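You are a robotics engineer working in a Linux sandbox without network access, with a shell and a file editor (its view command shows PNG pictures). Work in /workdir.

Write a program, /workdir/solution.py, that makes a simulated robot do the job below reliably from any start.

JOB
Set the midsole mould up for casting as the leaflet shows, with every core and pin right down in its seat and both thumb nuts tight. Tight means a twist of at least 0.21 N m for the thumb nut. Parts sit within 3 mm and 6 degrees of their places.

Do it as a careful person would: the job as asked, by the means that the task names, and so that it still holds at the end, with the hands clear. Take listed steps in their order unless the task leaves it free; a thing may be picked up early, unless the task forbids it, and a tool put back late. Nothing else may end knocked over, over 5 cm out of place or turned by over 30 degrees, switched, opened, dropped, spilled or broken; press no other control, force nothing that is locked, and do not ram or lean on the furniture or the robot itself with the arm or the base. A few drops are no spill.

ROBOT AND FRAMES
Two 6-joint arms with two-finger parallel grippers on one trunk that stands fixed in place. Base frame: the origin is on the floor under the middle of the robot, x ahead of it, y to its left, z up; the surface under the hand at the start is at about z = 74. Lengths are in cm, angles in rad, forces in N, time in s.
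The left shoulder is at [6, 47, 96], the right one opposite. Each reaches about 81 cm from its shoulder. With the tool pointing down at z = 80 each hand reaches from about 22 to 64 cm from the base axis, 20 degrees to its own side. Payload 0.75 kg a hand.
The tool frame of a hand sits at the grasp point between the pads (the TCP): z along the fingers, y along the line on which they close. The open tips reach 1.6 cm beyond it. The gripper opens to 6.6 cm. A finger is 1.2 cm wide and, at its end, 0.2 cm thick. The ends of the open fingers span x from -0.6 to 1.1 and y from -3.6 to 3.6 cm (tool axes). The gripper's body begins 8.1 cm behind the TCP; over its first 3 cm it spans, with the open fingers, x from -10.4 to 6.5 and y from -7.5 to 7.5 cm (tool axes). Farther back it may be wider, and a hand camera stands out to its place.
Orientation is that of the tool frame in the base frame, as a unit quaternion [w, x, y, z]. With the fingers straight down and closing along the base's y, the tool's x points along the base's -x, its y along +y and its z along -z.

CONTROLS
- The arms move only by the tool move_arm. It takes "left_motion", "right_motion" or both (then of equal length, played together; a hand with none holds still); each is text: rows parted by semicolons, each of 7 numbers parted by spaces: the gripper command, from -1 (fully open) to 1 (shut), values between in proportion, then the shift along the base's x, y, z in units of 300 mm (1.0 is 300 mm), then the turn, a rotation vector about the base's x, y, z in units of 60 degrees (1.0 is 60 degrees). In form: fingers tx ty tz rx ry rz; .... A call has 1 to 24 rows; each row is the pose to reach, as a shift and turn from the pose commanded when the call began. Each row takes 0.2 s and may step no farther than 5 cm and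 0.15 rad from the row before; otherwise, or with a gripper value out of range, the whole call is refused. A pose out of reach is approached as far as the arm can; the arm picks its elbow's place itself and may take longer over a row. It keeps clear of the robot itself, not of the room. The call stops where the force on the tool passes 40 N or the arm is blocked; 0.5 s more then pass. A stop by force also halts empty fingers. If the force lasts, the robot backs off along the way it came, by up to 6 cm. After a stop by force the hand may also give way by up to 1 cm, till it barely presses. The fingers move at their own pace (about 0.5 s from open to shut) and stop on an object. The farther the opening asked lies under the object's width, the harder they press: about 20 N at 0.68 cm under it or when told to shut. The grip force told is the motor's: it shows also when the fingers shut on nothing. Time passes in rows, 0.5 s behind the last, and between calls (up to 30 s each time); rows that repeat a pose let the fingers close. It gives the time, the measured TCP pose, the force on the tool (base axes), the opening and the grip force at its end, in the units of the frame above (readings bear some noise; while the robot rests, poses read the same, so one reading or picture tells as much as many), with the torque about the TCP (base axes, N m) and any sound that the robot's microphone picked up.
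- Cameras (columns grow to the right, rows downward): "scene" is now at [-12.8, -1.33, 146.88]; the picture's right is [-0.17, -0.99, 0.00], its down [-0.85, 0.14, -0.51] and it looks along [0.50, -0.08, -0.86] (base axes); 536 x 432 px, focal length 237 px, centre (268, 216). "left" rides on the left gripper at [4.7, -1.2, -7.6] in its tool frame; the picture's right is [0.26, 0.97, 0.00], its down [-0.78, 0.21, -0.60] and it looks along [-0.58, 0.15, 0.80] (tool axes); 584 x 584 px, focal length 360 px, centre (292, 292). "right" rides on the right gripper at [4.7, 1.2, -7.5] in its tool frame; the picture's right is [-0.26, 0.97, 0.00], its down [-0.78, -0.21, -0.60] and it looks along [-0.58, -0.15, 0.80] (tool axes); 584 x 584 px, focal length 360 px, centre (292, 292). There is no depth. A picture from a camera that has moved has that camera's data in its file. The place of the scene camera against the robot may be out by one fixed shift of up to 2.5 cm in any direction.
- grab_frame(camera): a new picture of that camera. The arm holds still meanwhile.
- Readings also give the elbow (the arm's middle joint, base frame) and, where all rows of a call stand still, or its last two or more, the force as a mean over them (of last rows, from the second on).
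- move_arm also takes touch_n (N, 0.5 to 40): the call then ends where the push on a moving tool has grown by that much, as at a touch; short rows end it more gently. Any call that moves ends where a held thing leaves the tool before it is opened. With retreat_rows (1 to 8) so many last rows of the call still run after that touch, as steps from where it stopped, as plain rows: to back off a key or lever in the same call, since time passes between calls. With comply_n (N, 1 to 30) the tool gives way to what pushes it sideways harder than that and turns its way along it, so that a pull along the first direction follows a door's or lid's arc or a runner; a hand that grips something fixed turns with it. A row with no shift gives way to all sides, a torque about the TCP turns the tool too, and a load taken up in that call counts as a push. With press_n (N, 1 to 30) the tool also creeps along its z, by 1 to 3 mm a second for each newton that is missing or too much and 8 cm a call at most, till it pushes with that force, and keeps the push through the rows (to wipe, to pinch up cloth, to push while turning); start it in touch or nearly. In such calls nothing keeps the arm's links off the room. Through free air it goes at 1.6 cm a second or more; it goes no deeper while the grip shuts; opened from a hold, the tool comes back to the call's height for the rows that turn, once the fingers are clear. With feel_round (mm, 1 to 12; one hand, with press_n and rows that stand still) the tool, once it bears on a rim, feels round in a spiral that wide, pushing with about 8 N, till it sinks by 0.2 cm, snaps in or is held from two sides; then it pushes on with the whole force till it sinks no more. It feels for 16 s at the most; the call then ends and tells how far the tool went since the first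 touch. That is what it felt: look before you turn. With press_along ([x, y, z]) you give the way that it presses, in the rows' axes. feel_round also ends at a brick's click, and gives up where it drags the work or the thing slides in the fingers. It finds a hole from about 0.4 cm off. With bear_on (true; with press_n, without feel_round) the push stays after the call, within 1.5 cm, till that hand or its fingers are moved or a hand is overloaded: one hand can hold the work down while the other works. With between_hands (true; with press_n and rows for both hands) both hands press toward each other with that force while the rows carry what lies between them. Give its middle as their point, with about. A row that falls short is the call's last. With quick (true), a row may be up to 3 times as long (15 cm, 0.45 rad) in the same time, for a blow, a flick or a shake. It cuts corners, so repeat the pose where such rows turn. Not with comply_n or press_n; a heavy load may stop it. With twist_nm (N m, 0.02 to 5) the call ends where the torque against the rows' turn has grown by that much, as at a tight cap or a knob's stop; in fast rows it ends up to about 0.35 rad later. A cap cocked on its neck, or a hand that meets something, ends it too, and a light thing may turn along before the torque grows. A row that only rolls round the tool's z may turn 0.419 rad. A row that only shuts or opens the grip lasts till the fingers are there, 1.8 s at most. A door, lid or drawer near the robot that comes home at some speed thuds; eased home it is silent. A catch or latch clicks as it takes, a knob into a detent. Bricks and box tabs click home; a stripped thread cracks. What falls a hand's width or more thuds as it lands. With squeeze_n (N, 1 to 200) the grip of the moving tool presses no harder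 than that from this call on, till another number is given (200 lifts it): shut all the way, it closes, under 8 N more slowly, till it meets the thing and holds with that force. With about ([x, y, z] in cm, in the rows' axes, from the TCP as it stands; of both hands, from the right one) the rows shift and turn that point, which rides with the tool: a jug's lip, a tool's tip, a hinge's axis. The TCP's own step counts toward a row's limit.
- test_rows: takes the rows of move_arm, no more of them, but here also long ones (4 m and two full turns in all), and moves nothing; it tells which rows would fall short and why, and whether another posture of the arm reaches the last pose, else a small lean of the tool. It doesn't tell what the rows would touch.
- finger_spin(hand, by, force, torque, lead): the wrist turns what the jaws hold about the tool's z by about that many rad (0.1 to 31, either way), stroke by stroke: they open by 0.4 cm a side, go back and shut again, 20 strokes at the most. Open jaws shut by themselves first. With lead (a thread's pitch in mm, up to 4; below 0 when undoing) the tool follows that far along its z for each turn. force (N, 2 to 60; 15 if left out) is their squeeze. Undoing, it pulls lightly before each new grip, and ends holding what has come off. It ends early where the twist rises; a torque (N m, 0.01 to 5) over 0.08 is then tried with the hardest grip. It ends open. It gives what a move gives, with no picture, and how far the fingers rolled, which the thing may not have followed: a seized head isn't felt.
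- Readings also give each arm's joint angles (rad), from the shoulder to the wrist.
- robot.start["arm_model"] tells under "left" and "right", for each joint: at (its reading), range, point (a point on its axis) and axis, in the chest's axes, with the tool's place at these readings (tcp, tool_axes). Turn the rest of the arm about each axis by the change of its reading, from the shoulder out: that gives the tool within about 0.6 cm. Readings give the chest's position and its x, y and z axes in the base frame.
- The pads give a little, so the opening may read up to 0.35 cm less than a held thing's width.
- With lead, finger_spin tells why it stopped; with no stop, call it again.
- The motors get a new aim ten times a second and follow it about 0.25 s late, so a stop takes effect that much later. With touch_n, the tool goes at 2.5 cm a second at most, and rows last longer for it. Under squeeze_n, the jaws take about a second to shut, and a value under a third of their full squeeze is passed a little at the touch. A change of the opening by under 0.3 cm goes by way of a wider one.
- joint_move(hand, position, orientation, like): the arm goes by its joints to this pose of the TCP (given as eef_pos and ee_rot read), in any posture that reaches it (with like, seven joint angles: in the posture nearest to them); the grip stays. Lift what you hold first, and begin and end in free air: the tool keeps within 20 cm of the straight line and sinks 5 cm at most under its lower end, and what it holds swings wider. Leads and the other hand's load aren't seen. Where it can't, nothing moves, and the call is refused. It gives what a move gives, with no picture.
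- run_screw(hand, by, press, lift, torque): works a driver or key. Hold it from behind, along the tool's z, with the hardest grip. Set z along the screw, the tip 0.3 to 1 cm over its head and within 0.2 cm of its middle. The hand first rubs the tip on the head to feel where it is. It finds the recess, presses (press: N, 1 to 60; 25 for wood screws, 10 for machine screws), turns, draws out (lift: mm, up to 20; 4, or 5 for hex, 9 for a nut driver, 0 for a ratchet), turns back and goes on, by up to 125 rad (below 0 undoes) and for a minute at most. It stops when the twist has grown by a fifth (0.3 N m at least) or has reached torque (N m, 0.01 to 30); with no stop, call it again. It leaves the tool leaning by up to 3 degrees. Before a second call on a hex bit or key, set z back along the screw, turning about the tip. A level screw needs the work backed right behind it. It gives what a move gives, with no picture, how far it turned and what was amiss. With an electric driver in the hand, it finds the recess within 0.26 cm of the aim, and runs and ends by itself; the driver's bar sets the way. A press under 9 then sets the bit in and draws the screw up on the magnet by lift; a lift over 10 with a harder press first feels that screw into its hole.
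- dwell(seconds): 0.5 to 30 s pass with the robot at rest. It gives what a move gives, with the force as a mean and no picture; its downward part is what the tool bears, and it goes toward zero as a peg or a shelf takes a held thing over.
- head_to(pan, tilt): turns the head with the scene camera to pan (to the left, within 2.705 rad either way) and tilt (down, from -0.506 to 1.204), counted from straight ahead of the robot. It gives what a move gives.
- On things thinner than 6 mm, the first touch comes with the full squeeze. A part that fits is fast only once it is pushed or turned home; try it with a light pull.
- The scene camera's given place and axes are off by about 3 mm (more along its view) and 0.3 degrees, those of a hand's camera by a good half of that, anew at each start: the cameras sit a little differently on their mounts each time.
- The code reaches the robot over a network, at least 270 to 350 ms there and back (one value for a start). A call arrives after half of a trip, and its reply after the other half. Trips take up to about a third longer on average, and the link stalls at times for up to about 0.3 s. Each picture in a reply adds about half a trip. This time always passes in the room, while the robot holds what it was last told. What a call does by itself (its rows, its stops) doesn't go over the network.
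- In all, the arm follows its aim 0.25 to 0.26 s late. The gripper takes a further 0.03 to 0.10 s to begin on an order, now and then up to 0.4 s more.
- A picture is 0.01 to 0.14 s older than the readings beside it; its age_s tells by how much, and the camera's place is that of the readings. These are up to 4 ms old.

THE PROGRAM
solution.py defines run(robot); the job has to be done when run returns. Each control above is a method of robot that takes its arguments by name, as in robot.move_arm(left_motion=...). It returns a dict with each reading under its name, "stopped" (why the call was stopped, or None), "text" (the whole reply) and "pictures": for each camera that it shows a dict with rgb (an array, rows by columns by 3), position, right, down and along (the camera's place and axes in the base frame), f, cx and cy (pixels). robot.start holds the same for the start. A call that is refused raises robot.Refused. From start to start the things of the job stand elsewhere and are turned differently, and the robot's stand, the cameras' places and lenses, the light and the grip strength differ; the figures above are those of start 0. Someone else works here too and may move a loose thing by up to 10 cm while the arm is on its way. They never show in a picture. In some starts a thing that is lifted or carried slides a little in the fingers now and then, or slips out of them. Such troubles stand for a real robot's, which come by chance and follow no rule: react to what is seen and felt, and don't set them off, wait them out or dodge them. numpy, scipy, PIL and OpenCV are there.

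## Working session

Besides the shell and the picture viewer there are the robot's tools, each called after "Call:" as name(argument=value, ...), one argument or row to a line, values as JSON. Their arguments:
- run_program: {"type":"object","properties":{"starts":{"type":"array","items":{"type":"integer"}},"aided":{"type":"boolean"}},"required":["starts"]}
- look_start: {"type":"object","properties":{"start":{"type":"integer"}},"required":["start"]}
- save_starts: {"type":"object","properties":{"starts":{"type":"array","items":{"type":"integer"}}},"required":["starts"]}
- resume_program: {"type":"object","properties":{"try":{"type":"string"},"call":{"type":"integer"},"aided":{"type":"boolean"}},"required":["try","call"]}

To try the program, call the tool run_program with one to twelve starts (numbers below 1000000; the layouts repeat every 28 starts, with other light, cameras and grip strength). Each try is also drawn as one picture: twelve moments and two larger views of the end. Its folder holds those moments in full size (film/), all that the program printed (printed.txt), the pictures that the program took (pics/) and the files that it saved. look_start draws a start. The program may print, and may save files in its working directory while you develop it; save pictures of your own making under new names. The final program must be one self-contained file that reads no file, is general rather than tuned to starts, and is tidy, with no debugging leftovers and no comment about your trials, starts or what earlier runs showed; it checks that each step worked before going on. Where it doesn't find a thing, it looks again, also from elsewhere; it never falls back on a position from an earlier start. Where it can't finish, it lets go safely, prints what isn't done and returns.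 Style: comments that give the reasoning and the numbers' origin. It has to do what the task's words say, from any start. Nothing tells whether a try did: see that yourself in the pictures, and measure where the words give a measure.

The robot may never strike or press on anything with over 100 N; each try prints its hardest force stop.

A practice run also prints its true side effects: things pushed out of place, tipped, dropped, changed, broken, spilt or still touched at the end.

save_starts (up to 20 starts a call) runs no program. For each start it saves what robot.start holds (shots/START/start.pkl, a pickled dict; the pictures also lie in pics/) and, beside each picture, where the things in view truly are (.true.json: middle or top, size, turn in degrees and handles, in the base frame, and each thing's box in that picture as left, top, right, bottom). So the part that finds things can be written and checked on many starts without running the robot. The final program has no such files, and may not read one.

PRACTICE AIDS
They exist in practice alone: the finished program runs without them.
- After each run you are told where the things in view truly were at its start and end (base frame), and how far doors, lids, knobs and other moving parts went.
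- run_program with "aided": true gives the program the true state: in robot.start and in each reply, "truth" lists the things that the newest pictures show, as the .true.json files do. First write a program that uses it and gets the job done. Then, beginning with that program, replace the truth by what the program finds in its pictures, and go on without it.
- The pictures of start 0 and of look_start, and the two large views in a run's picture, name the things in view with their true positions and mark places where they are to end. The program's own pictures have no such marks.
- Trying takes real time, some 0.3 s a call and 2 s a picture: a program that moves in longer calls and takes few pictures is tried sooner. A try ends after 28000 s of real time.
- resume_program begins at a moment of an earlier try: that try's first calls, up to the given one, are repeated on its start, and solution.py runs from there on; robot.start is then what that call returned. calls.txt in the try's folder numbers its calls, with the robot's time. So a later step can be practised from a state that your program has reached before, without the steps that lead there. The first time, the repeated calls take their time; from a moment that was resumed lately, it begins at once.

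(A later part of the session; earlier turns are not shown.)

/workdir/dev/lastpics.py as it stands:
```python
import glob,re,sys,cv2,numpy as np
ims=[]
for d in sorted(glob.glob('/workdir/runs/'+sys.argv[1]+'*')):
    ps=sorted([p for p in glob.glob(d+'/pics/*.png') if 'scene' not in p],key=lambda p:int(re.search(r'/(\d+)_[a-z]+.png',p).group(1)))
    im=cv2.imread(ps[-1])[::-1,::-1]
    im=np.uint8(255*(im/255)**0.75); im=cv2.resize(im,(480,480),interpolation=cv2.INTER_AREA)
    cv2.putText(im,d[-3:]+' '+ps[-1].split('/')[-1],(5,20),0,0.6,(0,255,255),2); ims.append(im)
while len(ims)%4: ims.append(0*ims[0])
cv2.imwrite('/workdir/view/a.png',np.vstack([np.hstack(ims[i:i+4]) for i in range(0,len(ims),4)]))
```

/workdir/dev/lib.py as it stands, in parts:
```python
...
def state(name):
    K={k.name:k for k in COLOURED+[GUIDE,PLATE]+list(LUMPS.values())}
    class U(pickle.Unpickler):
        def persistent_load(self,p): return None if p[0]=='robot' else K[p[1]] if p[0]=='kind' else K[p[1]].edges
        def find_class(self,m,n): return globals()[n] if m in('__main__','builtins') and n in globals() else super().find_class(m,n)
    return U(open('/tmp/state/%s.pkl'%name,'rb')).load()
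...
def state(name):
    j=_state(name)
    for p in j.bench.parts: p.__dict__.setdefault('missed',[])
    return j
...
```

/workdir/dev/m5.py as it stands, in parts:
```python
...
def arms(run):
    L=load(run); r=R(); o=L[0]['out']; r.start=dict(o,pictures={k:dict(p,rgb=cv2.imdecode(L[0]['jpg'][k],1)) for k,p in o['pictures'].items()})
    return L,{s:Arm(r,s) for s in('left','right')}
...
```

View /workdir/view/l041.png

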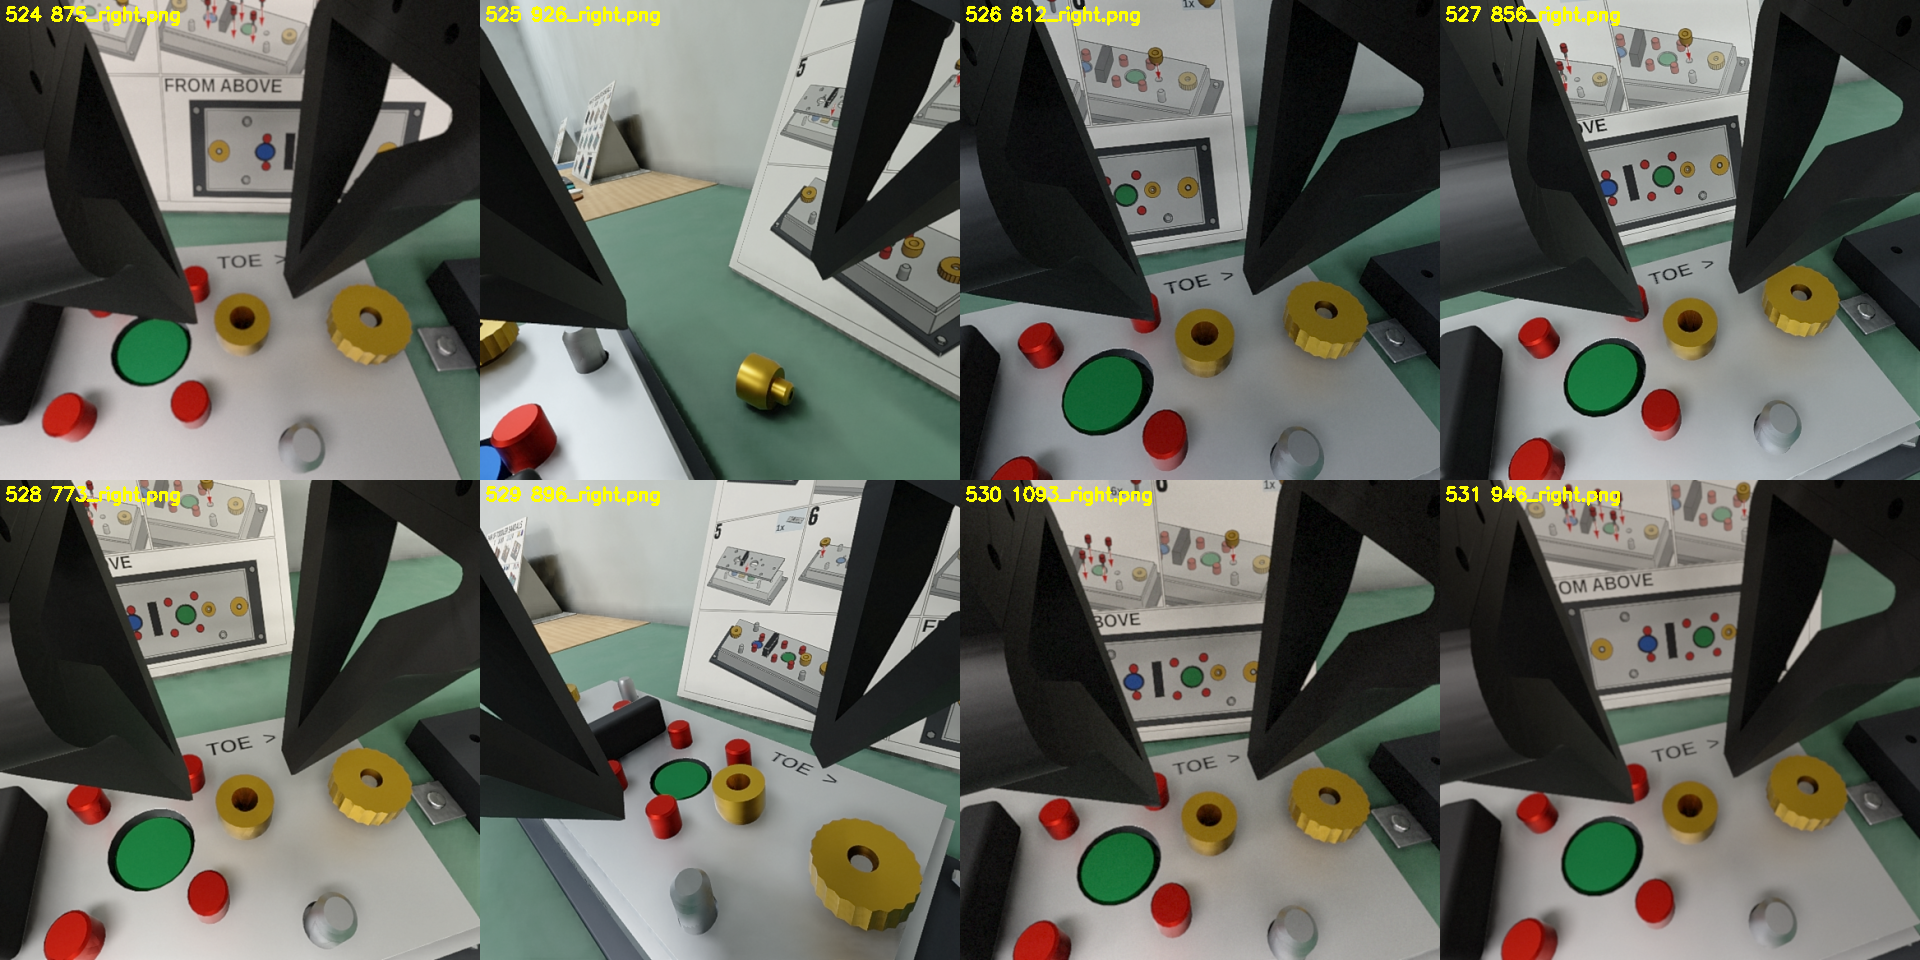

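```bash
cd /workdir; python3 - <<'E'
exec(open('/workdir/dev/lib.py').read())
j=state('027_start26_39'); c=j.arms[0].chain; print(c.crook,c.lengths,c.shoulder)
E
```

```text
0.19601735699262396 [30.59  29.994 19.972] [  6.   -46.99  95.99]
```

View /workdir/view/s041a.png

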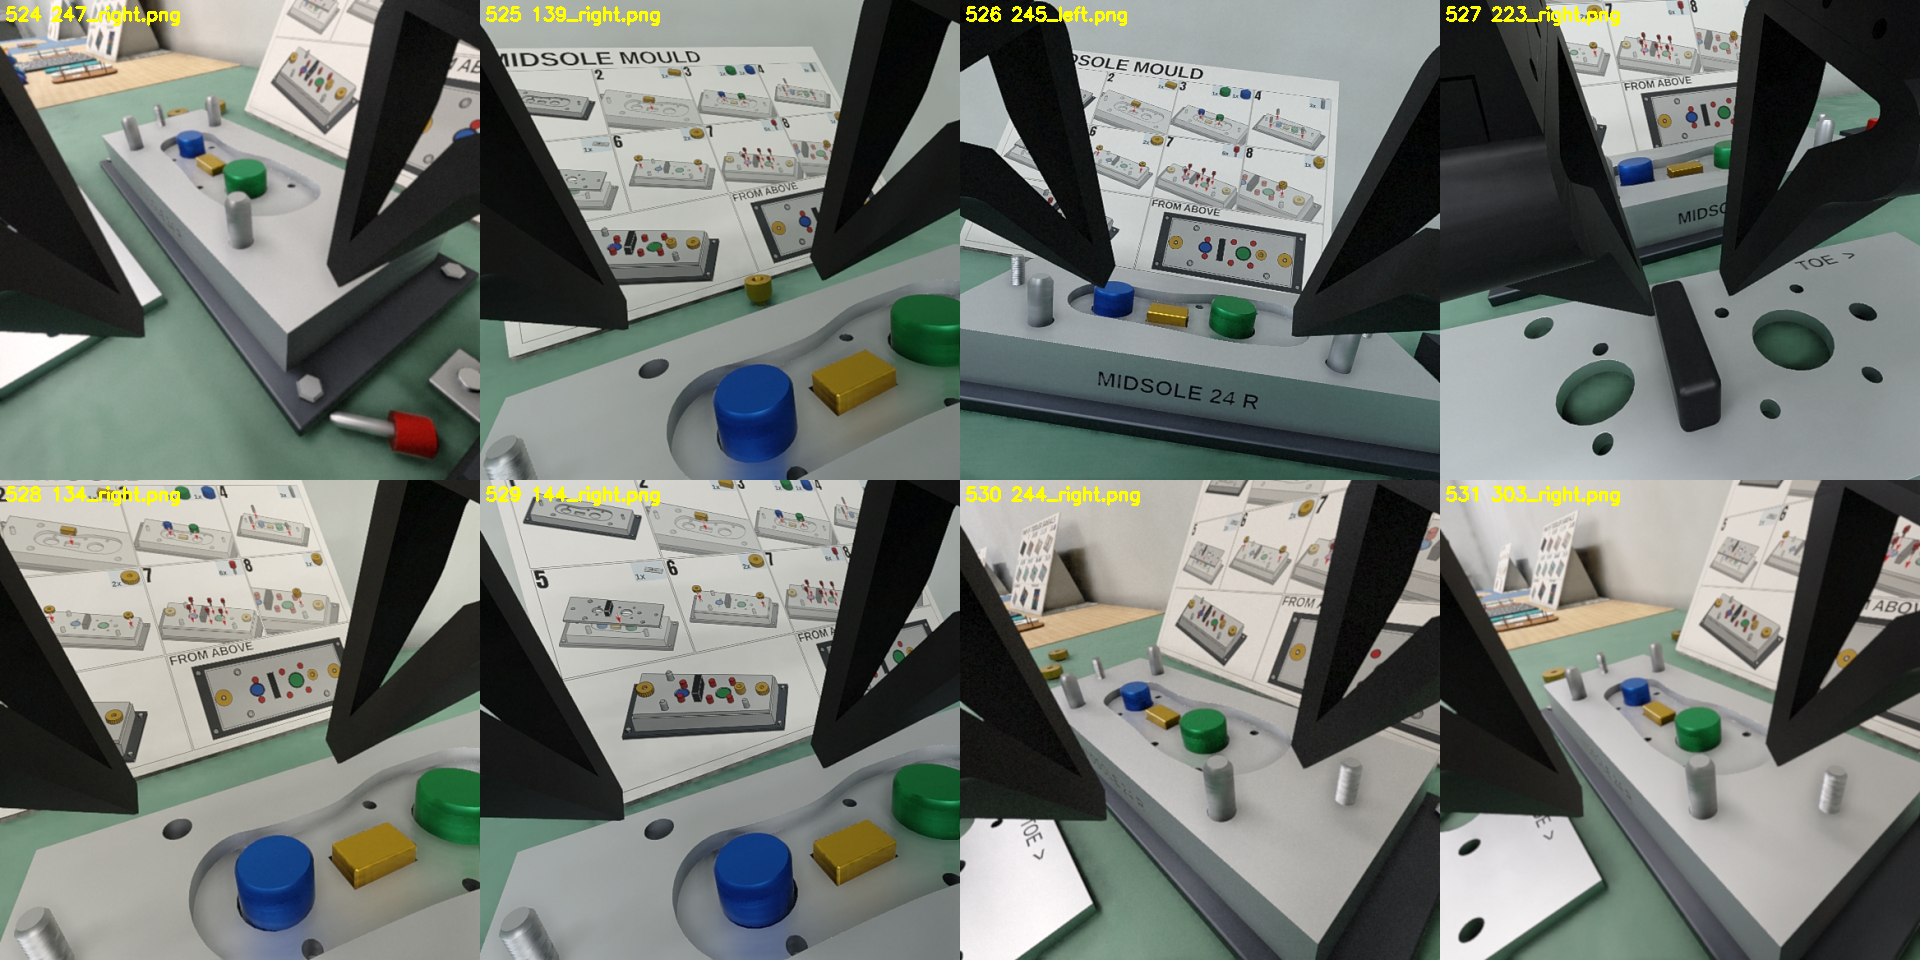

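View /workdir/view/s041b.png

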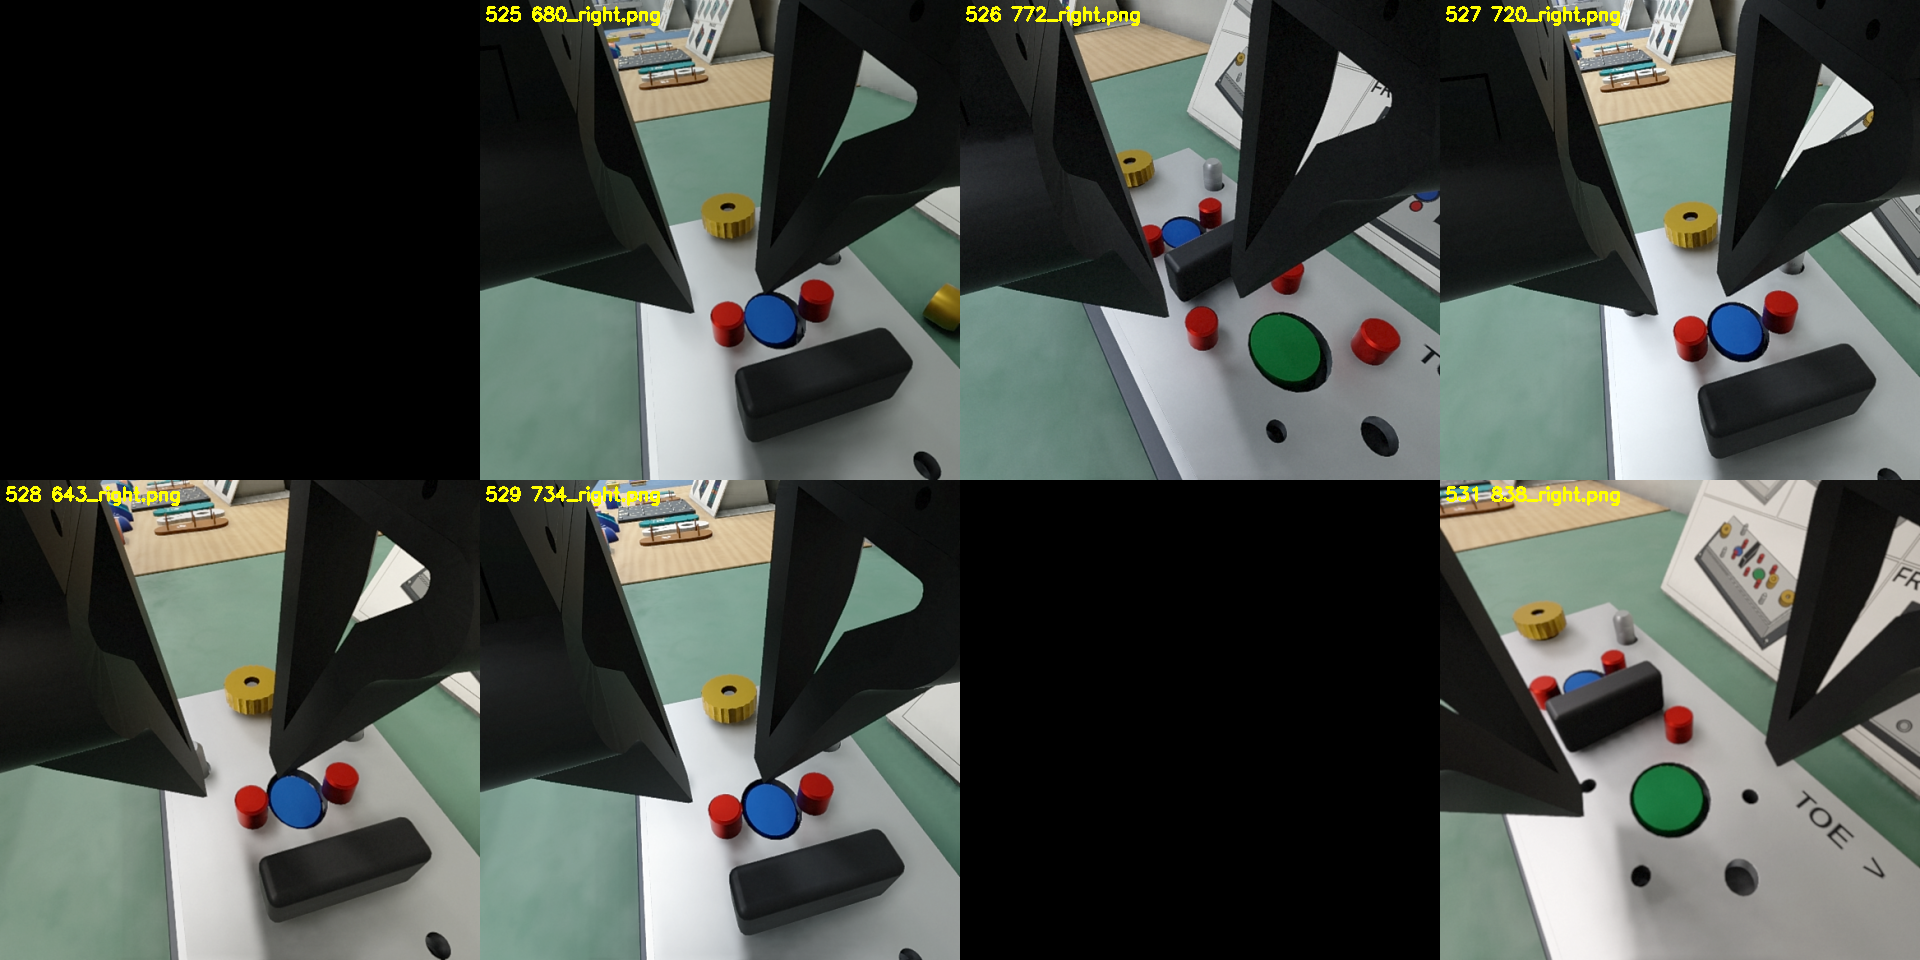

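```bash
cd /workdir; ls runs/041_start524/film; cat runs/041_start524/printed.txt runs/041_start529/printed.txt runs/041_start530/printed.txt runs/041_start531/printed.txt; python3 - <<'E'
import cv2,numpy as np
ims=[cv2.imread(f'/workdir/runs/041_start{s}/film.png') for s in (524,530)]
print([i.shape for i in ims])
h=ims[0].shape[0]
cv2.imwrite('/workdir/view/a.png',np.vstack([i[int(h*0.55):] for i in ims]))
E
```

```text
00_0s.png
01_60s.png
02_100s.png
03_175s.png
04_282s.png
05_443s.png
06_610s.png
07_840s.png
08_1036s.png
09_1286s.png
10_1502s.png
11_1786s.png
stopped in row 5 (left hand): the held thing left the tool; the commanded pose is now the measured one
stopped in row 10 (left hand): the held thing left the tool; the commanded pose is now the measured one
stopped in row 8 (right hand): the held thing left the tool; the commanded pose is now the measured one
the heel core isn't where it was
[(1000, 1280, 3), (1000, 1280, 3)]
```

View /workdir/view/a.png

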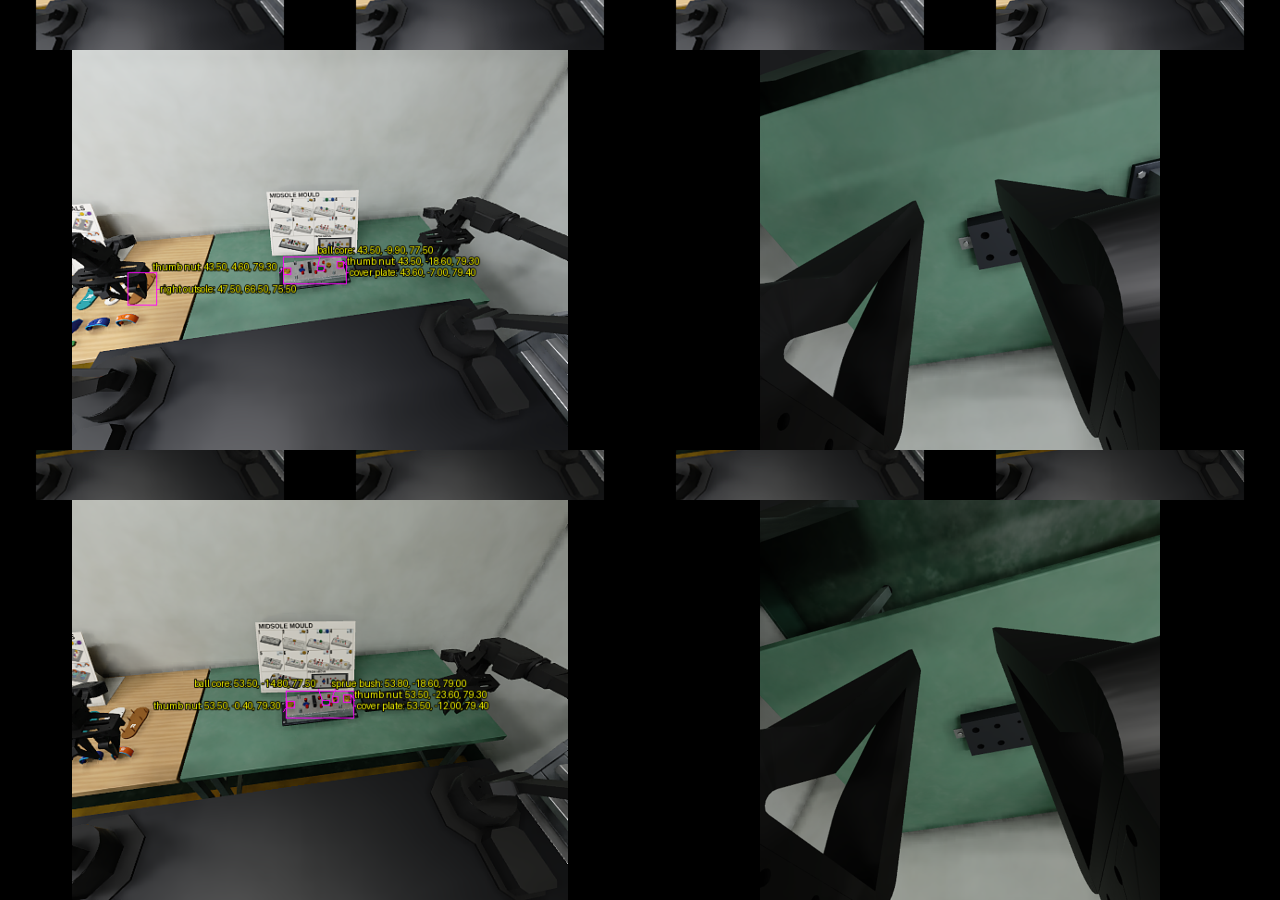

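Call:
run_program(
  starts=[532,533,534,535,536,537,538,539,540,541,542,543],
)

```text
start 532: the program ran to its end; ended at 1887 s after 812 calls; force stops 0; side effects: none; picture: runs/042_start532/film.png
truly, at the start (base frame, cm): core pin middle [46.8, -28.4, 76.0], turned -90.0 degrees; core pin middle [51.2, -28.4, 76.0], turned -90.0 degrees; core pin middle [46.8, -32.2, 76.0], turned -90.0 degrees; core pin middle [51.2, -32.2, 76.0], turned -90.0 degrees; core pin middle [46.8, -36.0, 76.0], turned -90.0 degrees; core pin middle [51.2, -36.0, 76.0], turned -90.0 degrees; sprue bush middle [40.3, -30.7, 75.1], turned -110.0 degrees; guide pin middle [51.2, -39.8, 77.0], turned -90.0 degrees; guide pin middle [46.8, -43.6, 77.0], turned -90.0 degrees; guide pin middle [51.2, -43.6, 77.0], turned -90.0 degrees; heel core middle [32.1, -17.2, 75.1], turned -75.0 degrees; ball core middle [29.8, -25.6, 75.1], turned 146.0 degrees; arch core middle [33.1, -33.8, 74.6], turned -19.0 degrees; cover plate middle [34.4, 0.7, 75.6], turned -92.0 degrees; thumb nut middle [42.1, 20.4, 74.7], turned 68.0 degrees; thumb nut middle [54.2, 16.9, 74.7], turned 123.0 degrees
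truly, at the end (base frame, cm): core pin middle [51.1, -11.7, 78.2], turned -88.0 degrees; core pin middle [50.3, -2.0, 78.2], turned -64.0 degrees; core pin middle [46.6, -2.1, 78.2], turned -44.0 degrees; core pin middle [50.7, -7.6, 78.2], turned -41.0 degrees; guide pin middle [44.6, 0.7, 78.2], turned -77.0 degrees; guide pin middle [44.6, -15.3, 78.2], turned -78.0 degrees; heel core middle [48.6, -1.8, 77.5], turned -90.0 degrees; ball core middle [48.6, -9.9, 77.5], turned 90.0 degrees; cover plate middle [48.6, -7.1, 79.4], turned -90.0 degrees; thumb nut middle [48.5, -18.6, 79.3], turned 36.0 degrees; thumb nut middle [48.5, 4.6, 79.3], turned 137.0 degrees; right outsole middle [52.5, 66.5, 75.5], turned -93.0 degrees

start 533: the program ran to its end; ended at 1671 s after 717 calls; force stops 0; side effects: none; picture: runs/042_start533/film.png
truly, at the start (base frame, cm): core pin middle [46.8, -28.4, 76.0], turned -90.0 degrees; core pin middle [51.2, -28.4, 76.0], turned -90.0 degrees; core pin middle [46.8, -32.2, 76.0], turned -90.0 degrees; core pin middle [51.2, -32.2, 76.0], turned -90.0 degrees; core pin middle [46.8, -36.0, 76.0], turned -90.0 degrees; core pin middle [51.2, -36.0, 76.0], turned -90.0 degrees; sprue bush middle [30.2, -37.0, 75.1], turned 133.0 degrees; guide pin middle [51.2, -39.8, 77.0], turned -90.0 degrees; guide pin middle [46.8, -43.6, 77.0], turned -90.0 degrees; guide pin middle [51.2, -43.6, 77.0], turned -90.0 degrees; heel core middle [30.6, -18.5, 75.1], turned 8.0 degrees; ball core middle [39.2, -26.3, 75.1], turned -87.0 degrees; arch core middle [35.6, -35.2, 74.6], turned -161.0 degrees; cover plate middle [33.2, 5.2, 75.6], turned -88.0 degrees; thumb nut middle [37.5, 27.8, 74.7], turned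 -121.0 degrees; thumb nut middle [50.8, 23.2, 74.7], turned -115.0 degrees
truly, at the end (base frame, cm): core pin middle [51.1, -11.7, 78.2], turned -89.0 degrees; core pin middle [50.4, -2.0, 78.2], turned -61.0 degrees; core pin middle [46.6, -2.1, 78.2], turned -43.0 degrees; core pin middle [50.7, -7.6, 78.2], turned -44.0 degrees; guide pin middle [44.6, 0.7, 78.2], turned -75.0 degrees; guide pin middle [44.6, -15.3, 78.2], turned -73.0 degrees; heel core middle [48.5, -1.8, 77.5], turned -90.0 degrees; ball core middle [48.4, -9.9, 77.5], turned -90.0 degrees; cover plate middle [48.6, -7.1, 79.4], turned -90.0 degrees; thumb nut middle [48.5, -18.6, 79.3], turned 129.0 degrees; thumb nut middle [48.5, 4.6, 79.3], turned -147.0 degrees; right outsole middle [52.5, 66.5, 75.5], turned -93.0 degrees

start 534: the program ran to its end; ended at 1776 s after 786 calls; force stops 0; side effects: none; picture: runs/042_start534/film.png
truly, at the start (base frame, cm): core pin middle [46.8, -28.4, 76.0], turned -90.0 degrees; core pin middle [51.2, -28.4, 76.0], turned -90.0 degrees; core pin middle [46.8, -32.2, 76.0], turned -90.0 degrees; core pin middle [51.2, -32.2, 76.0], turned -90.0 degrees; core pin middle [46.8, -36.0, 76.0], turned -90.0 degrees; core pin middle [51.2, -36.0, 76.0], turned -90.0 degrees; sprue bush middle [35.1, -17.3, 75.1], turned 50.0 degrees; guide pin middle [51.2, -39.8, 77.0], turned -90.0 degrees; guide pin middle [46.8, -43.6, 77.0], turned -90.0 degrees; guide pin middle [51.2, -43.6, 77.0], turned -90.0 degrees; heel core middle [30.7, -23.5, 75.1], turned 157.0 degrees; ball core middle [42.5, -31.2, 75.1], turned -109.0 degrees; arch core middle [36.9, -26.5, 74.6], turned -91.0 degrees; cover plate middle [33.0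, 0.1, 75.6], turned -85.0 degrees; thumb nut middle [38.7, 23.5, 74.7], turned -148.0 degrees; thumb nut middle [52.4, 18.2, 74.7], turned 93.0 degrees
truly, at the end (base frame, cm): core pin middle [46.2, -11.8, 78.2], turned -67.0 degrees; core pin middle [50.3, -2.0, 78.2], turned -67.0 degrees; core pin middle [46.1, -7.6, 78.2], turned -40.0 degrees; core pin middle [50.7, -7.7, 78.2], turned -21.0 degrees; core pin middle [51.1, -11.7, 78.2], turned -65.0 degrees; core pin middle [46.6, -2.0, 78.2], turned -10.0 degrees; sprue bush middle [48.9, -13.6, 79.0], turned 10.0 degrees; guide pin middle [44.6, -15.2, 78.2], turned -50.0 degrees; ball core middle [48.4, -9.9, 77.5], turned -90.0 degrees; cover plate middle [48.6, -7.1, 79.4], turned -90.0 degrees; thumb nut middle [48.5, -18.6, 79.3], turned 157.0 degrees; thumb nut middle [48.5, 4.6, 79.3], turned 108.0 degrees; right outsole middle [52.5, 66.5, 75.5], turned -93.0 degrees

start 535: the program ran to its end; ended at 2031 s after 903 calls; force stops 0; side effects: none; picture: runs/042_start535/film.png
truly, at the start (base frame, cm): core pin middle [46.8, -28.4, 76.0], turned -90.0 degrees; core pin middle [51.2, -28.4, 76.0], turned -90.0 degrees; core pin middle [46.8, -32.2, 76.0], turned -90.0 degrees; core pin middle [51.2, -32.2, 76.0], turned -90.0 degrees; core pin middle [46.8, -36.0, 76.0], turned -90.0 degrees; core pin middle [51.2, -36.0, 76.0], turned -90.0 degrees; sprue bush middle [40.5, -30.8, 75.1], turned -175.0 degrees; guide pin middle [51.2, -39.8, 77.0], turned -90.0 degrees; guide pin middle [46.8, -43.6, 77.0], turned -90.0 degrees; guide pin middle [51.2, -43.6, 77.0], turned -90.0 degrees; heel core middle [35.1, -23.4, 75.1], turned -94.0 degrees; ball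 core middle [33.0, -32.3, 75.1], turned -104.0 degrees; arch core middle [28.1, -24.0, 74.6], turned -92.0 degrees; cover plate middle [35.6, 7.1, 75.6], turned 81.0 degrees; thumb nut middle [48.8, 26.5, 74.7], turned 88.0 degrees; thumb nut middle [48.7, 15.8, 74.7], turned 178.0 degrees
truly, at the end (base frame, cm): core pin middle [46.2, -11.7, 78.2], turned -79.0 degrees; core pin middle [50.3, -2.0, 78.2], turned -68.0 degrees; core pin middle [46.1, -7.7, 78.2], turned -46.0 degrees; core pin middle [50.7, -7.7, 78.2], turned -22.0 degrees; core pin middle [51.1, -11.7, 78.2], turned -63.0 degrees; core pin middle [46.6, -2.1, 78.2], turned -24.0 degrees; sprue bush middle [48.9, -13.7, 79.0], turned 162.0 degrees; guide pin middle [44.6, -15.2, 78.2], turned -37.0 degrees; ball core middle [48.4, -9.9, 77.5], turned -89.0 degrees; cover plate middle [48.6, -7.1, 79.4], turned -90.0 degrees; thumb nut middle [48.5, -18.6, 79.3], turned 35.0 degrees; thumb nut middle [48.5, 4.6, 79.3], turned -163.0 degrees; right outsole middle [52.5, 66.5, 75.5], turned -93.0 degrees

start 536: the program ran to its end; ended at 1833 s after 806 calls; force stops 0; side effects: none; picture: runs/042_start536/film.png
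truly, at the start (base frame, cm): core pin middle [46.8, -28.4, 76.0], turned -90.0 degrees; core pin middle [51.2, -28.4, 76.0], turned -90.0 degrees; core pin middle [46.8, -32.2, 76.0], turned -90.0 degrees; core pin middle [51.2, -32.2, 76.0], turned -90.0 degrees; core pin middle [46.8, -36.0, 76.0], turned -90.0 degrees; core pin middle [51.2, -36.0, 76.0], turned -90.0 degrees; guide pin middle [51.2, -39.8, 77.0], turned -90.0 degrees; guide pin middle [46.8, -43.6, 77.0], turned -90.0 degrees; guide pin middle [51.2, -43.6, 77.0], turned -90.0 degrees; heel core middle [37.7, -24.0, 75.1], turned -116.0 degrees; ball core middle [30.1, -26.9, 75.1], turned 153.0 degrees; arch core middle [41.0, -42.0, 74.6], turned -54.0 degrees; cover plate middle [33.5, 8.2, 75.6], turned 85.0 degrees; thumb nut middle [46.4, 15.4, 74.7], turned 11.0 degrees; thumb nut middle [59.5, 15.8, 74.7], turned -18.0 degrees; leaflet middle [69.2, -14.4, 87.3], turned -92.0 degrees
truly, at the end (base frame, cm): core pin middle [46.2, -11.8, 78.2], turned -66.0 degrees; core pin middle [50.4, -2.1, 78.2], turned 2.0 degrees; core pin middle [46.6, -2.0, 78.2], turned -7.0 degrees; core pin middle [50.7, -7.7, 78.2], turned 10.0 degrees; sprue bush middle [48.9, -13.7, 79.0], turned -97.0 degrees; guide pin middle [44.6, -15.2, 78.2], turned -49.0 degrees; ball core middle [48.5, -10.0, 77.5], turned -90.0 degrees; cover plate middle [48.6, -7.1, 79.4], turned -90.0 degrees; thumb nut middle [48.5, 4.6, 79.3], turned 21.0 degrees; thumb nut middle [48.5, -18.6, 79.3], turned -32.0 degrees; right outsole middle [52.5, 66.5, 75.5], turned -93.0 degrees
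the arch core isn't where it was

start 537: the program ran to its end; ended at 2110 s after 886 calls; force stops 0; side effects: none; picture: runs/042_start537/film.png
truly, at the start (base frame, cm): core pin middle [51.8, -28.4, 76.0], turned -90.0 degrees; core pin middle [56.2, -28.4, 76.0], turned -90.0 degrees; core pin middle [51.8, -32.2, 76.0], turned -90.0 degrees; core pin middle [56.2, -32.2, 76.0], turned -90.0 degrees; core pin middle [51.8, -36.0, 76.0], turned -90.0 degrees; core pin middle [56.2, -36.0, 76.0], turned -90.0 degrees; sprue bush middle [61.9, -17.7, 75.1], turned -70.0 degrees; guide pin middle [56.2, -39.8, 77.0], turned -90.0 degrees; guide pin middle [51.8, -43.6, 77.0], turned -90.0 degrees; guide pin middle [56.2, -43.6, 77.0], turned -90.0 degrees; heel core middle [44.4, -31.9, 75.1], turned -162.0 degrees; ball core middle [41.4, -23.2, 75.1], turned 4.0 degrees; arch core middle [45.6, -27.6, 74.6], turned -1.0 degrees; cover plate middle [38.3, -0.6, 75.6], turned -91.0 degrees; thumb nut middle [58.0, 11.6, 74.7], turned 27.0 degrees; thumb nut middle [57.0, 20.4, 74.7], turned 16.0 degrees
truly, at the end (base frame, cm): cover plate middle [53.6, -7.0, 79.4], turned -90.0 degrees; thumb nut middle [53.5, -18.6, 79.3], turned -169.0 degrees; thumb nut middle [53.5, 4.6, 79.3], turned 47.0 degrees
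the arch core doesn't go in
the thumb nut calls for another grip

start 538: the program ran to its end; ended at 1814 s after 790 calls; force stops 0; side effects: none; picture: runs/042_start538/film.png
truly, at the start (base frame, cm): core pin middle [46.8, -28.4, 76.0], turned -90.0 degrees; core pin middle [51.2, -28.4, 76.0], turned -90.0 degrees; core pin middle [46.8, -32.2, 76.0], turned -90.0 degrees; core pin middle [51.2, -32.2, 76.0], turned -90.0 degrees; core pin middle [46.8, -36.0, 76.0], turned -90.0 degrees; core pin middle [51.2, -36.0, 76.0], turned -90.0 degrees; sprue bush middle [55.0, -46.4, 75.1], turned 42.0 degrees; guide pin middle [51.2, -39.8, 77.0], turned -90.0 degrees; guide pin middle [46.8, -43.6, 77.0], turned -90.0 degrees; guide pin middle [51.2, -43.6, 77.0], turned -90.0 degrees; heel core middle [35.5, -14.9, 75.1], turned -137.0 degrees; ball core middle [39.2, -26.7, 75.1], turned -169.0 degrees; arch core middle [33.7, -32.1, 74.6], turned -62.0 degrees; cover plate middle [32.7, 1.6, 75.6], turned -91.0 degrees; thumb nut middle [51.3, 16.3, 74.7], turned 102.0 degrees; thumb nut middle [58.5, 22.2, 74.7], turned -55.0 degrees
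truly, at the end (base frame, cm): sprue bush middle [48.8, -13.7, 79.0], turned 56.0 degrees; ball core middle [48.5, -9.9, 77.5], turned -91.0 degrees; cover plate middle [48.6, -7.1, 79.4], turned -90.0 degrees; thumb nut middle [48.5, 4.6, 79.3], turned 118.0 degrees; thumb nut middle [48.5, -18.6, 79.3], turned -180.0 degrees; right outsole middle [52.5, 66.5, 75.5], turned -93.0 degrees
stopped in row 7 (left hand): the held thing left the tool; the commanded pose is now the measured one
stopped in row 10 (left hand): the held thing left the tool; the commanded pose is now the measured one

start 539: the program ran to its end; ended at 2010 s after 898 calls; force stops 0; side effects: none; picture: runs/042_start539/film.png
truly, at the start (base frame, cm): core pin middle [46.8, -28.4, 76.0], turned -90.0 degrees; sprue bush middle [35.9, -35.8, 75.1], turned -176.0 degrees; guide pin middle [51.2, -39.8, 77.0], turned -90.0 degrees; guide pin middle [46.8, -43.6, 77.0], turned -90.0 degrees; guide pin middle [51.2, -43.6, 77.0], turned -90.0 degrees; heel core middle [29.6, -22.8, 75.1], turned -71.0 degrees; ball core middle [38.9, -27.2, 75.1], turned -101.0 degrees; cover plate middle [32.5, 2.3, 75.6], turned -91.0 degrees; thumb nut middle [42.0, 13.4, 74.7], turned -127.0 degrees; thumb nut middle [51.0, 18.2, 74.7], turned -74.0 degrees; leaflet middle [70.3, -3.0, 87.3], turned -97.0 degrees
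truly, at the end (base frame, cm): core pin middle [46.1, -7.5, 78.2], turned -43.0 degrees; core pin middle [50.6, -7.6, 78.2], turned -20.0 degrees; core pin middle [50.2, -2.0, 78.2], turned 20.0 degrees; core pin middle [46.1, -11.7, 78.2], turned -67.0 degrees; core pin middle [46.6, -2.0, 78.2], turned -56.0 degrees; core pin middle [51.0, -11.7, 78.2], turned -64.0 degrees; guide pin middle [52.4, 0.8, 78.2], turned -12.0 degrees; guide pin middle [44.6, -15.2, 78.2], turned -26.0 degrees; heel core middle [48.5, -1.9, 77.5], turned -91.0 degrees; ball core middle [48.6, -9.9, 77.5], turned -90.0 degrees; cover plate middle [48.5, -6.9, 79.4], turned -90.0 degrees; thumb nut middle [48.5, -18.6, 79.3], turned -55.0 degrees; thumb nut middle [48.5, 4.6, 79.3], turned -52.0 degrees; right outsole middle [52.5, 66.5, 75.5], turned -93.0 degrees
the thumb nut isn't where it was
the thumb nut isn't where it was
the thumb nut isn't where it was
the thumb nut isn't where it was
the thumb nut isn't where it was
the thumb nut isn't where it was
the thumb nut isn't where it was
the thumb nut isn't where it was
the thumb nut isn't where it was
the thumb nut isn't where it was
the thumb nut isn't where it was
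the thumb nut isn't where it was
the thumb nut isn't where it was
the thumb nut isn't where it was

start 540: the program ran to its end; ended at 2473 s after 1191 calls; force stops 0; side effects: none; picture: runs/042_start540/film.png
truly, at the start (base frame, cm): core pin middle [54.2, -27.4, 75.9], turned 57.0 degrees; core pin middle [61.2, -28.4, 76.0], turned -90.0 degrees; core pin middle [56.8, -32.2, 76.0], turned -90.0 degrees; core pin middle [61.2, -32.2, 76.0], turned -90.0 degrees; core pin middle [56.8, -36.0, 76.0], turned -90.0 degrees; core pin middle [61.2, -36.0, 76.0], turned -90.0 degrees; sprue bush middle [40.2, -42.4, 75.1], turned -17.0 degrees; guide pin middle [61.2, -39.8, 77.0], turned -90.0 degrees; guide pin middle [56.8, -43.6, 77.0], turned -90.0 degrees; guide pin middle [61.2, -43.6, 77.0], turned -90.0 degrees; heel core middle [42.3, -27.6, 75.1], turned -60.0 degrees; ball core middle [48.4, -28.5, 75.1], turned -85.0 degrees; arch core middle [45.5, -39.0, 74.6], turned 169.0 degrees; cover plate middle [43.4, -2.7, 75.6], turned -93.0 degrees; thumb nut middle [55.4, 12.9, 74.7], turned -132.0 degrees; thumb nut middle [55.3, 19.6, 74.7], turned -42.0 degrees
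truly, at the end (base frame, cm): core pin middle [60.2, -1.9, 78.2], turned 145.0 degrees; guide pin middle [54.6, 0.8, 78.2], turned -2.0 degrees; guide pin middle [62.4, 0.8, 78.2], turned -145.0 degrees; heel core middle [58.6, -1.8, 77.5], turned 88.0 degrees; ball core middle [58.6, -9.9, 77.5], turned -90.0 degrees; cover plate middle [58.5, -7.0, 79.4], turned -90.0 degrees; thumb nut middle [58.5, 4.6, 79.3], turned -154.0 degrees; thumb nut middle [58.5, -18.6, 79.3], turned -59.0 degrees
the heel core is turned in its seat

start 541: the program ran to its end; ended at 1745 s after 767 calls; force stops 0; side effects: none; picture: runs/042_start541/film.png
truly, at the start (base frame, cm): core pin middle [46.8, -32.2, 76.0], turned -90.0 degrees; core pin middle [51.2, -32.2, 76.0], turned -90.0 degrees; core pin middle [46.8, -36.0, 76.0], turned -90.0 degrees; core pin middle [51.2, -36.0, 76.0], turned -90.0 degrees; sprue bush middle [55.9, -46.9, 75.1], turned 103.0 degrees; guide pin middle [51.2, -39.8, 77.0], turned -90.0 degrees; guide pin middle [46.8, -43.6, 77.0], turned -90.0 degrees; guide pin middle [51.2, -43.6, 77.0], turned -90.0 degrees; heel core middle [40.7, -30.5, 75.1], turned -55.0 degrees; ball core middle [32.8, -31.6, 75.1], turned -84.0 degrees; arch core middle [41.4, -35.8, 74.6], turned -45.0 degrees; cover plate middle [33.7, -1.4, 75.6], turned -96.0 degrees; thumb nut middle [52.8, 23.0, 74.7], turned 117.0 degrees; thumb nut middle [50.2, 15.9, 74.7], turned 66.0 degrees; leaflet middle [68.6, -7.9, 87.3], turned -95.0 degrees
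truly, at the end (base frame, cm): core pin middle [46.1, -7.6, 78.2], turned -65.0 degrees; core pin middle [50.3, -2.1, 78.2], turned 5.0 degrees; core pin middle [51.1, -11.8, 78.2], turned -54.0 degrees; core pin middle [46.6, -2.1, 78.2], turned -8.0 degrees; core pin middle [46.2, -11.7, 78.2], turned -55.0 degrees; core pin middle [50.7, -7.7, 78.2], turned 11.0 degrees; sprue bush middle [48.9, -13.7, 79.0], turned 114.0 degrees; guide pin middle [44.6, -15.2, 78.2], turned -43.0 degrees; ball core middle [48.5, -9.9, 77.5], turned -89.0 degrees; cover plate middle [48.6, -7.1, 79.4], turned -90.0 degrees; thumb nut middle [48.5, 4.6, 79.3], turned 129.0 degrees; thumb nut middle [48.5, -18.6, 79.3], turned 42.0 degrees; right outsole middle [52.5, 66.5, 75.5], turned -93.0 degrees
stopped in row 9 (right hand): the held thing left the tool; the commanded pose is now the measured one

start 542: the program ran to its end; ended at 1815 s after 800 calls; force stops 0; side effects: none; picture: runs/042_start542/film.png
truly, at the start (base frame, cm): core pin middle [46.8, -28.4, 76.0], turned -90.0 degrees; core pin middle [46.8, -32.2, 76.0], turned -90.0 degrees; core pin middle [51.2, -32.2, 76.0], turned -90.0 degrees; core pin middle [46.8, -36.0, 76.0], turned -90.0 degrees; core pin middle [51.2, -36.0, 76.0], turned -90.0 degrees; sprue bush middle [59.4, -16.1, 75.1], turned -155.0 degrees; guide pin middle [51.2, -39.8, 77.0], turned -90.0 degrees; guide pin middle [46.8, -43.6, 77.0], turned -90.0 degrees; guide pin middle [51.2, -43.6, 77.0], turned -90.0 degrees; heel core middle [35.4, -23.9, 75.1], turned -67.0 degrees; ball core middle [30.4, -28.6, 75.1], turned -81.0 degrees; arch core middle [43.1, -42.2, 74.6], turned -73.0 degrees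; cover plate middle [32.3, -4.4, 75.6], turned -88.0 degrees; thumb nut middle [39.8, 21.6, 74.7], turned 103.0 degrees; thumb nut middle [58.5, 23.3, 74.7], turned 175.0 degrees; leaflet middle [73.4, -6.9, 87.3], turned -90.0 degrees
truly, at the end (base frame, cm): core pin middle [46.1, -7.6, 78.2], turned -38.0 degrees; core pin middle [50.3, -2.0, 78.2], turned 1.0 degrees; core pin middle [51.1, -11.7, 78.2], turned -52.0 degrees; core pin middle [46.6, -2.1, 78.2], turned 3.0 degrees; core pin middle [46.2, -11.7, 78.2], turned -55.0 degrees; core pin middle [50.7, -7.6, 78.2], turned 14.0 degrees; sprue bush middle [49.0, -13.7, 79.0], turned -178.0 degrees; guide pin middle [44.6, -15.2, 78.2], turned -44.0 degrees; heel core middle [48.5, -1.8, 77.5], turned -91.0 degrees; ball core middle [48.5, -9.9, 77.5], turned -89.0 degrees; cover plate middle [48.6, -7.1, 79.4], turned -90.0 degrees; thumb nut middle [48.5, 4.6, 79.3], turned 66.0 degrees; thumb nut middle [48.5, -18.6, 79.3], turned 164.0 degrees; right outsole middle [52.5, 66.5, 75.5], turned -93.0 degrees

start 543: the program ran to its end; ended at 2233 s after 1033 calls; force stops 0; side effects: none; picture: runs/042_start543/film.png
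truly, at the start (base frame, cm): core pin middle [56.8, -28.4, 76.0], turned -90.0 degrees; core pin middle [61.2, -28.4, 76.0], turned -90.0 degrees; core pin middle [56.8, -32.2, 76.0], turned -90.0 degrees; core pin middle [61.2, -32.2, 76.0], turned -90.0 degrees; core pin middle [56.8, -36.0, 76.0], turned -90.0 degrees; core pin middle [61.2, -36.0, 76.0], turned -90.0 degrees; sprue bush middle [46.8, -44.4, 75.1], turned -150.0 degrees; guide pin middle [61.2, -39.8, 77.0], turned -90.0 degrees; guide pin middle [56.8, -43.6, 77.0], turned -90.0 degrees; guide pin middle [61.2, -43.6, 77.0], turned -90.0 degrees; heel core middle [46.0, -21.1, 75.1], turned 154.0 degrees; ball core middle [47.6, -34.6, 75.1], turned -114.0 degrees; arch core middle [41.3, -35.3, 74.6], turned -63.0 degrees; cover plate middle [44.5, -2.8, 75.6], turned -92.0 degrees; thumb nut middle [51.0, 25.1, 74.7], turned 158.0 degrees; thumb nut middle [55.4, 17.2, 74.7], turned 77.0 degrees
truly, at the end (base frame, cm): core pin middle [60.2, -2.0, 78.2], turned 144.0 degrees; guide pin middle [54.6, 0.8, 78.2], turned -95.0 degrees; guide pin middle [62.4, 0.8, 78.2], turned -114.0 degrees; heel core middle [58.5, -1.8, 77.5], turned -92.0 degrees; ball core middle [58.5, -9.9, 77.5], turned 91.0 degrees; cover plate middle [58.5, -7.1, 79.4], turned -90.0 degrees; thumb nut middle [58.5, -18.6, 79.3], turned 118.0 degrees; thumb nut middle [58.5, 4.6, 79.3], turned 125.0 degrees
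stopped in row 4 (right hand): the held thing left the tool; the commanded pose is now the measured one
```

```bash
cd /workdir; cat dev/seatpics.py; cat dev/range.py; python3 dev/lastpics.py 042_ ; cp view/a.png view/l042.png; python3 dev/seatpics.py 042_; cp view/a.png view/s042a.png; cp view/b.png view/s042b.png; cut -c1-110 runs/042_start539/calls.txt | sed -n '270,345p'
```

```text
import glob,re,sys,cv2,json,numpy as np
def blobs(im,j,lo,hi,z,smin=120,amin=150):
    h=cv2.cvtColor(im,cv2.COLOR_BGR2HSV); H=h[...,0].astype(int)
    m=(((H>=lo)&(H<=hi)) if lo<hi else ((H>=lo)|(H<=hi)))&(h[...,1]>smin)&(h[...,2]>40)
    n,l,s,c=cv2.connectedComponentsWithStats(cv2.morphologyEx(np.uint8(m),cv2.MORPH_OPEN,np.ones((3,3))))
    o=np.array(j['position']); out=[]
    for i in range(1,n):
        if s[i,4]<amin: continue
        r=np.array(j['along'])+np.array(j['right'])*(c[i,0]-j['cx'])/j['f']+np.array(j['down'])*(c[i,1]-j['cy'])/j['f']
        if r[2]<-0.1: out.append((o+r*(z-o[2])/r[2],c[i],s[i,4]))
    return out
A=[];B=[]
def tile(im,name):
    im=np.uint8(255*(im[::-1,::-1]/255)**0.75); im=cv2.resize(im,(480,480),interpolation=cv2.INTER_AREA)
    cv2.putText(im,name,(5,20),0,0.6,(0,255,255),2); return im
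for d in sorted(glob.glob('/workdir/runs/'+sys.argv[1]+'*')):
    ps=sorted([p for p in glob.glob(d+'/pics/*.png') if 'scene' not in p],key=lambda p:int(re.search(r'/(\d+)_[a-z]+.png',p).group(1)))
    a=b=None
    for p in ps:
        im=cv2.imread(p); j=json.load(open(p[:-3]+'json'))
        bl=blobs(im,j,100,125,78.2); gr=blobs(im,j,55,80,78.2,170); br=blobs(im,j,15,32,77.4,110); rd=blobs(im,j,165,8,79.3,130)
        name=d[-3:]+' '+p.split('/')[-1]
        for q,_,_ in bl:
            if sum(np.linalg.norm((r[0]-q)[:2])<3.2 for r in rd)>=2 and any(3.5<np.linalg.norm((r[0]-q)[:2])<9 and r[2]>900 for r in br): b=tile(im,name)
            for g,_,_ in gr:
                if 5<np.linalg.norm(g-q)<10 and any(np.linalg.norm((r[0]-(g+q)/2)[:2])<1.8 and r[2]>300 for r in br): a=tile(im,name)
    A.append(a if a is not None else np.zeros((480,480,3),np.uint8)); B.append(b if b is not None else np.zeros((480,480,3),np.uint8))
for ims,n in ((A,'a'),(B,'b')):
    while len(ims)%4: ims.append(0*ims[0])
    cv2.imwrite('/workdir/view/%s.png'%n,np.vstack([np.hstack(ims[i:i+4]) for i in range(0,len(ims),4)]))
import glob,re,sys,cv2,numpy as np
d=glob.glob('/workdir/runs/'+sys.argv[1])[0]; lo,hi=int(sys.argv[2]),int(sys.argv[3]); size=int(sys.argv[4]) if len(sys.argv)>4 else 300; cols=1800//size
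num=lambda p:int(re.search(r'/(\d+)_[a-z]+.png',p).group(1))
ims=[]
for p in sorted(glob.glob(d+'/pics/*.png'),key=num):
    if not lo<=num(p)<=hi: continue
    im=cv2.imread(p); im=im if 'scene' in p else im[::-1,::-1]
    im=cv2.resize(np.uint8(255*(im/255)**0.75),(size,size),interpolation=cv2.INTER_AREA)
    cv2.putText(im,p.split('/')[-1][:-4],(5,18),0,0.55,(0,255,255),2); ims.append(im)
while len(ims)%cols: ims.append(0*ims[0])
cv2.imwrite('/workdir/view/a.png',np.vstack([np.hstack(ims[i:i+cols]) for i in range(0,len(ims),cols)]))
270 591.8 s move_arm
271 594.3 s move_arm
272 597.1 s move_arm
273 597.4 s grab_frame
274 601.5 s move_arm
275 601.8 s grab_frame
276 605.5 s move_arm
277 607.9 s move_arm
278 610.8 s move_arm
279 611.1 s grab_frame
280 615.4 s move_arm
281 615.7 s grab_frame
282 618.8 s move_arm
283 621.3 s move_arm
284 624.0 s move_arm
285 624.4 s grab_frame
286 630.8 s move_arm
287 636.6 s move_arm
288 639.5 s move_arm
289 639.8 s grab_frame
290 642.6 s move_arm
291 643.0 s grab_frame
292 645.6 s move_arm
293 645.9 s grab_frame
294 648.1 s move_arm
295 650.3 s move_arm
296 651.8 s move_arm
297 653.2 s move_arm
298 654.7 s move_arm
299 656.1 s move_arm
300 657.6 s move_arm
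301 659.1 s move_arm
302 660.7 s move_arm
303 663.0 s move_arm
304 663.3 s grab_frame
305 669.6 s move_arm
306 673.9 s move_arm
307 674.2 s grab_frame
308 676.5 s move_arm
309 676.8 s grab_frame
310 679.2 s move_arm
311 680.6 s move_arm
312 682.1 s move_arm
313 683.5 s move_arm
314 685.0 s move_arm
315 686.4 s move_arm
316 687.9 s move_arm
317 690.2 s move_arm
318 694.2 s move_arm
319 698.4 s move_arm
320 702.9 s move_arm
321 704.4 s move_arm
322 706.4 s move_arm
323 712.7 s move_arm
324 713.0 s grab_frame
325 715.4 s move_arm
326 716.9 s move_arm
327 718.3 s move_arm
328 720.0 s move_arm
329 726.9 s move_arm
330 728.9 s move_arm
331 730.4 s move_arm
332 736.0 s move_arm
333 738.1 s move_arm
334 739.7 s move_arm
335 741.2 s move_arm
336 742.7 s move_arm
337 744.3 s move_arm
338 751.2 s move_arm
339 753.2 s move_arm
340 754.7 s move_arm
341 760.4 s move_arm
342 762.4 s move_arm
343 762.8 s grab_frame
344 764.6 s move_arm
345 766.3 s move_arm
```

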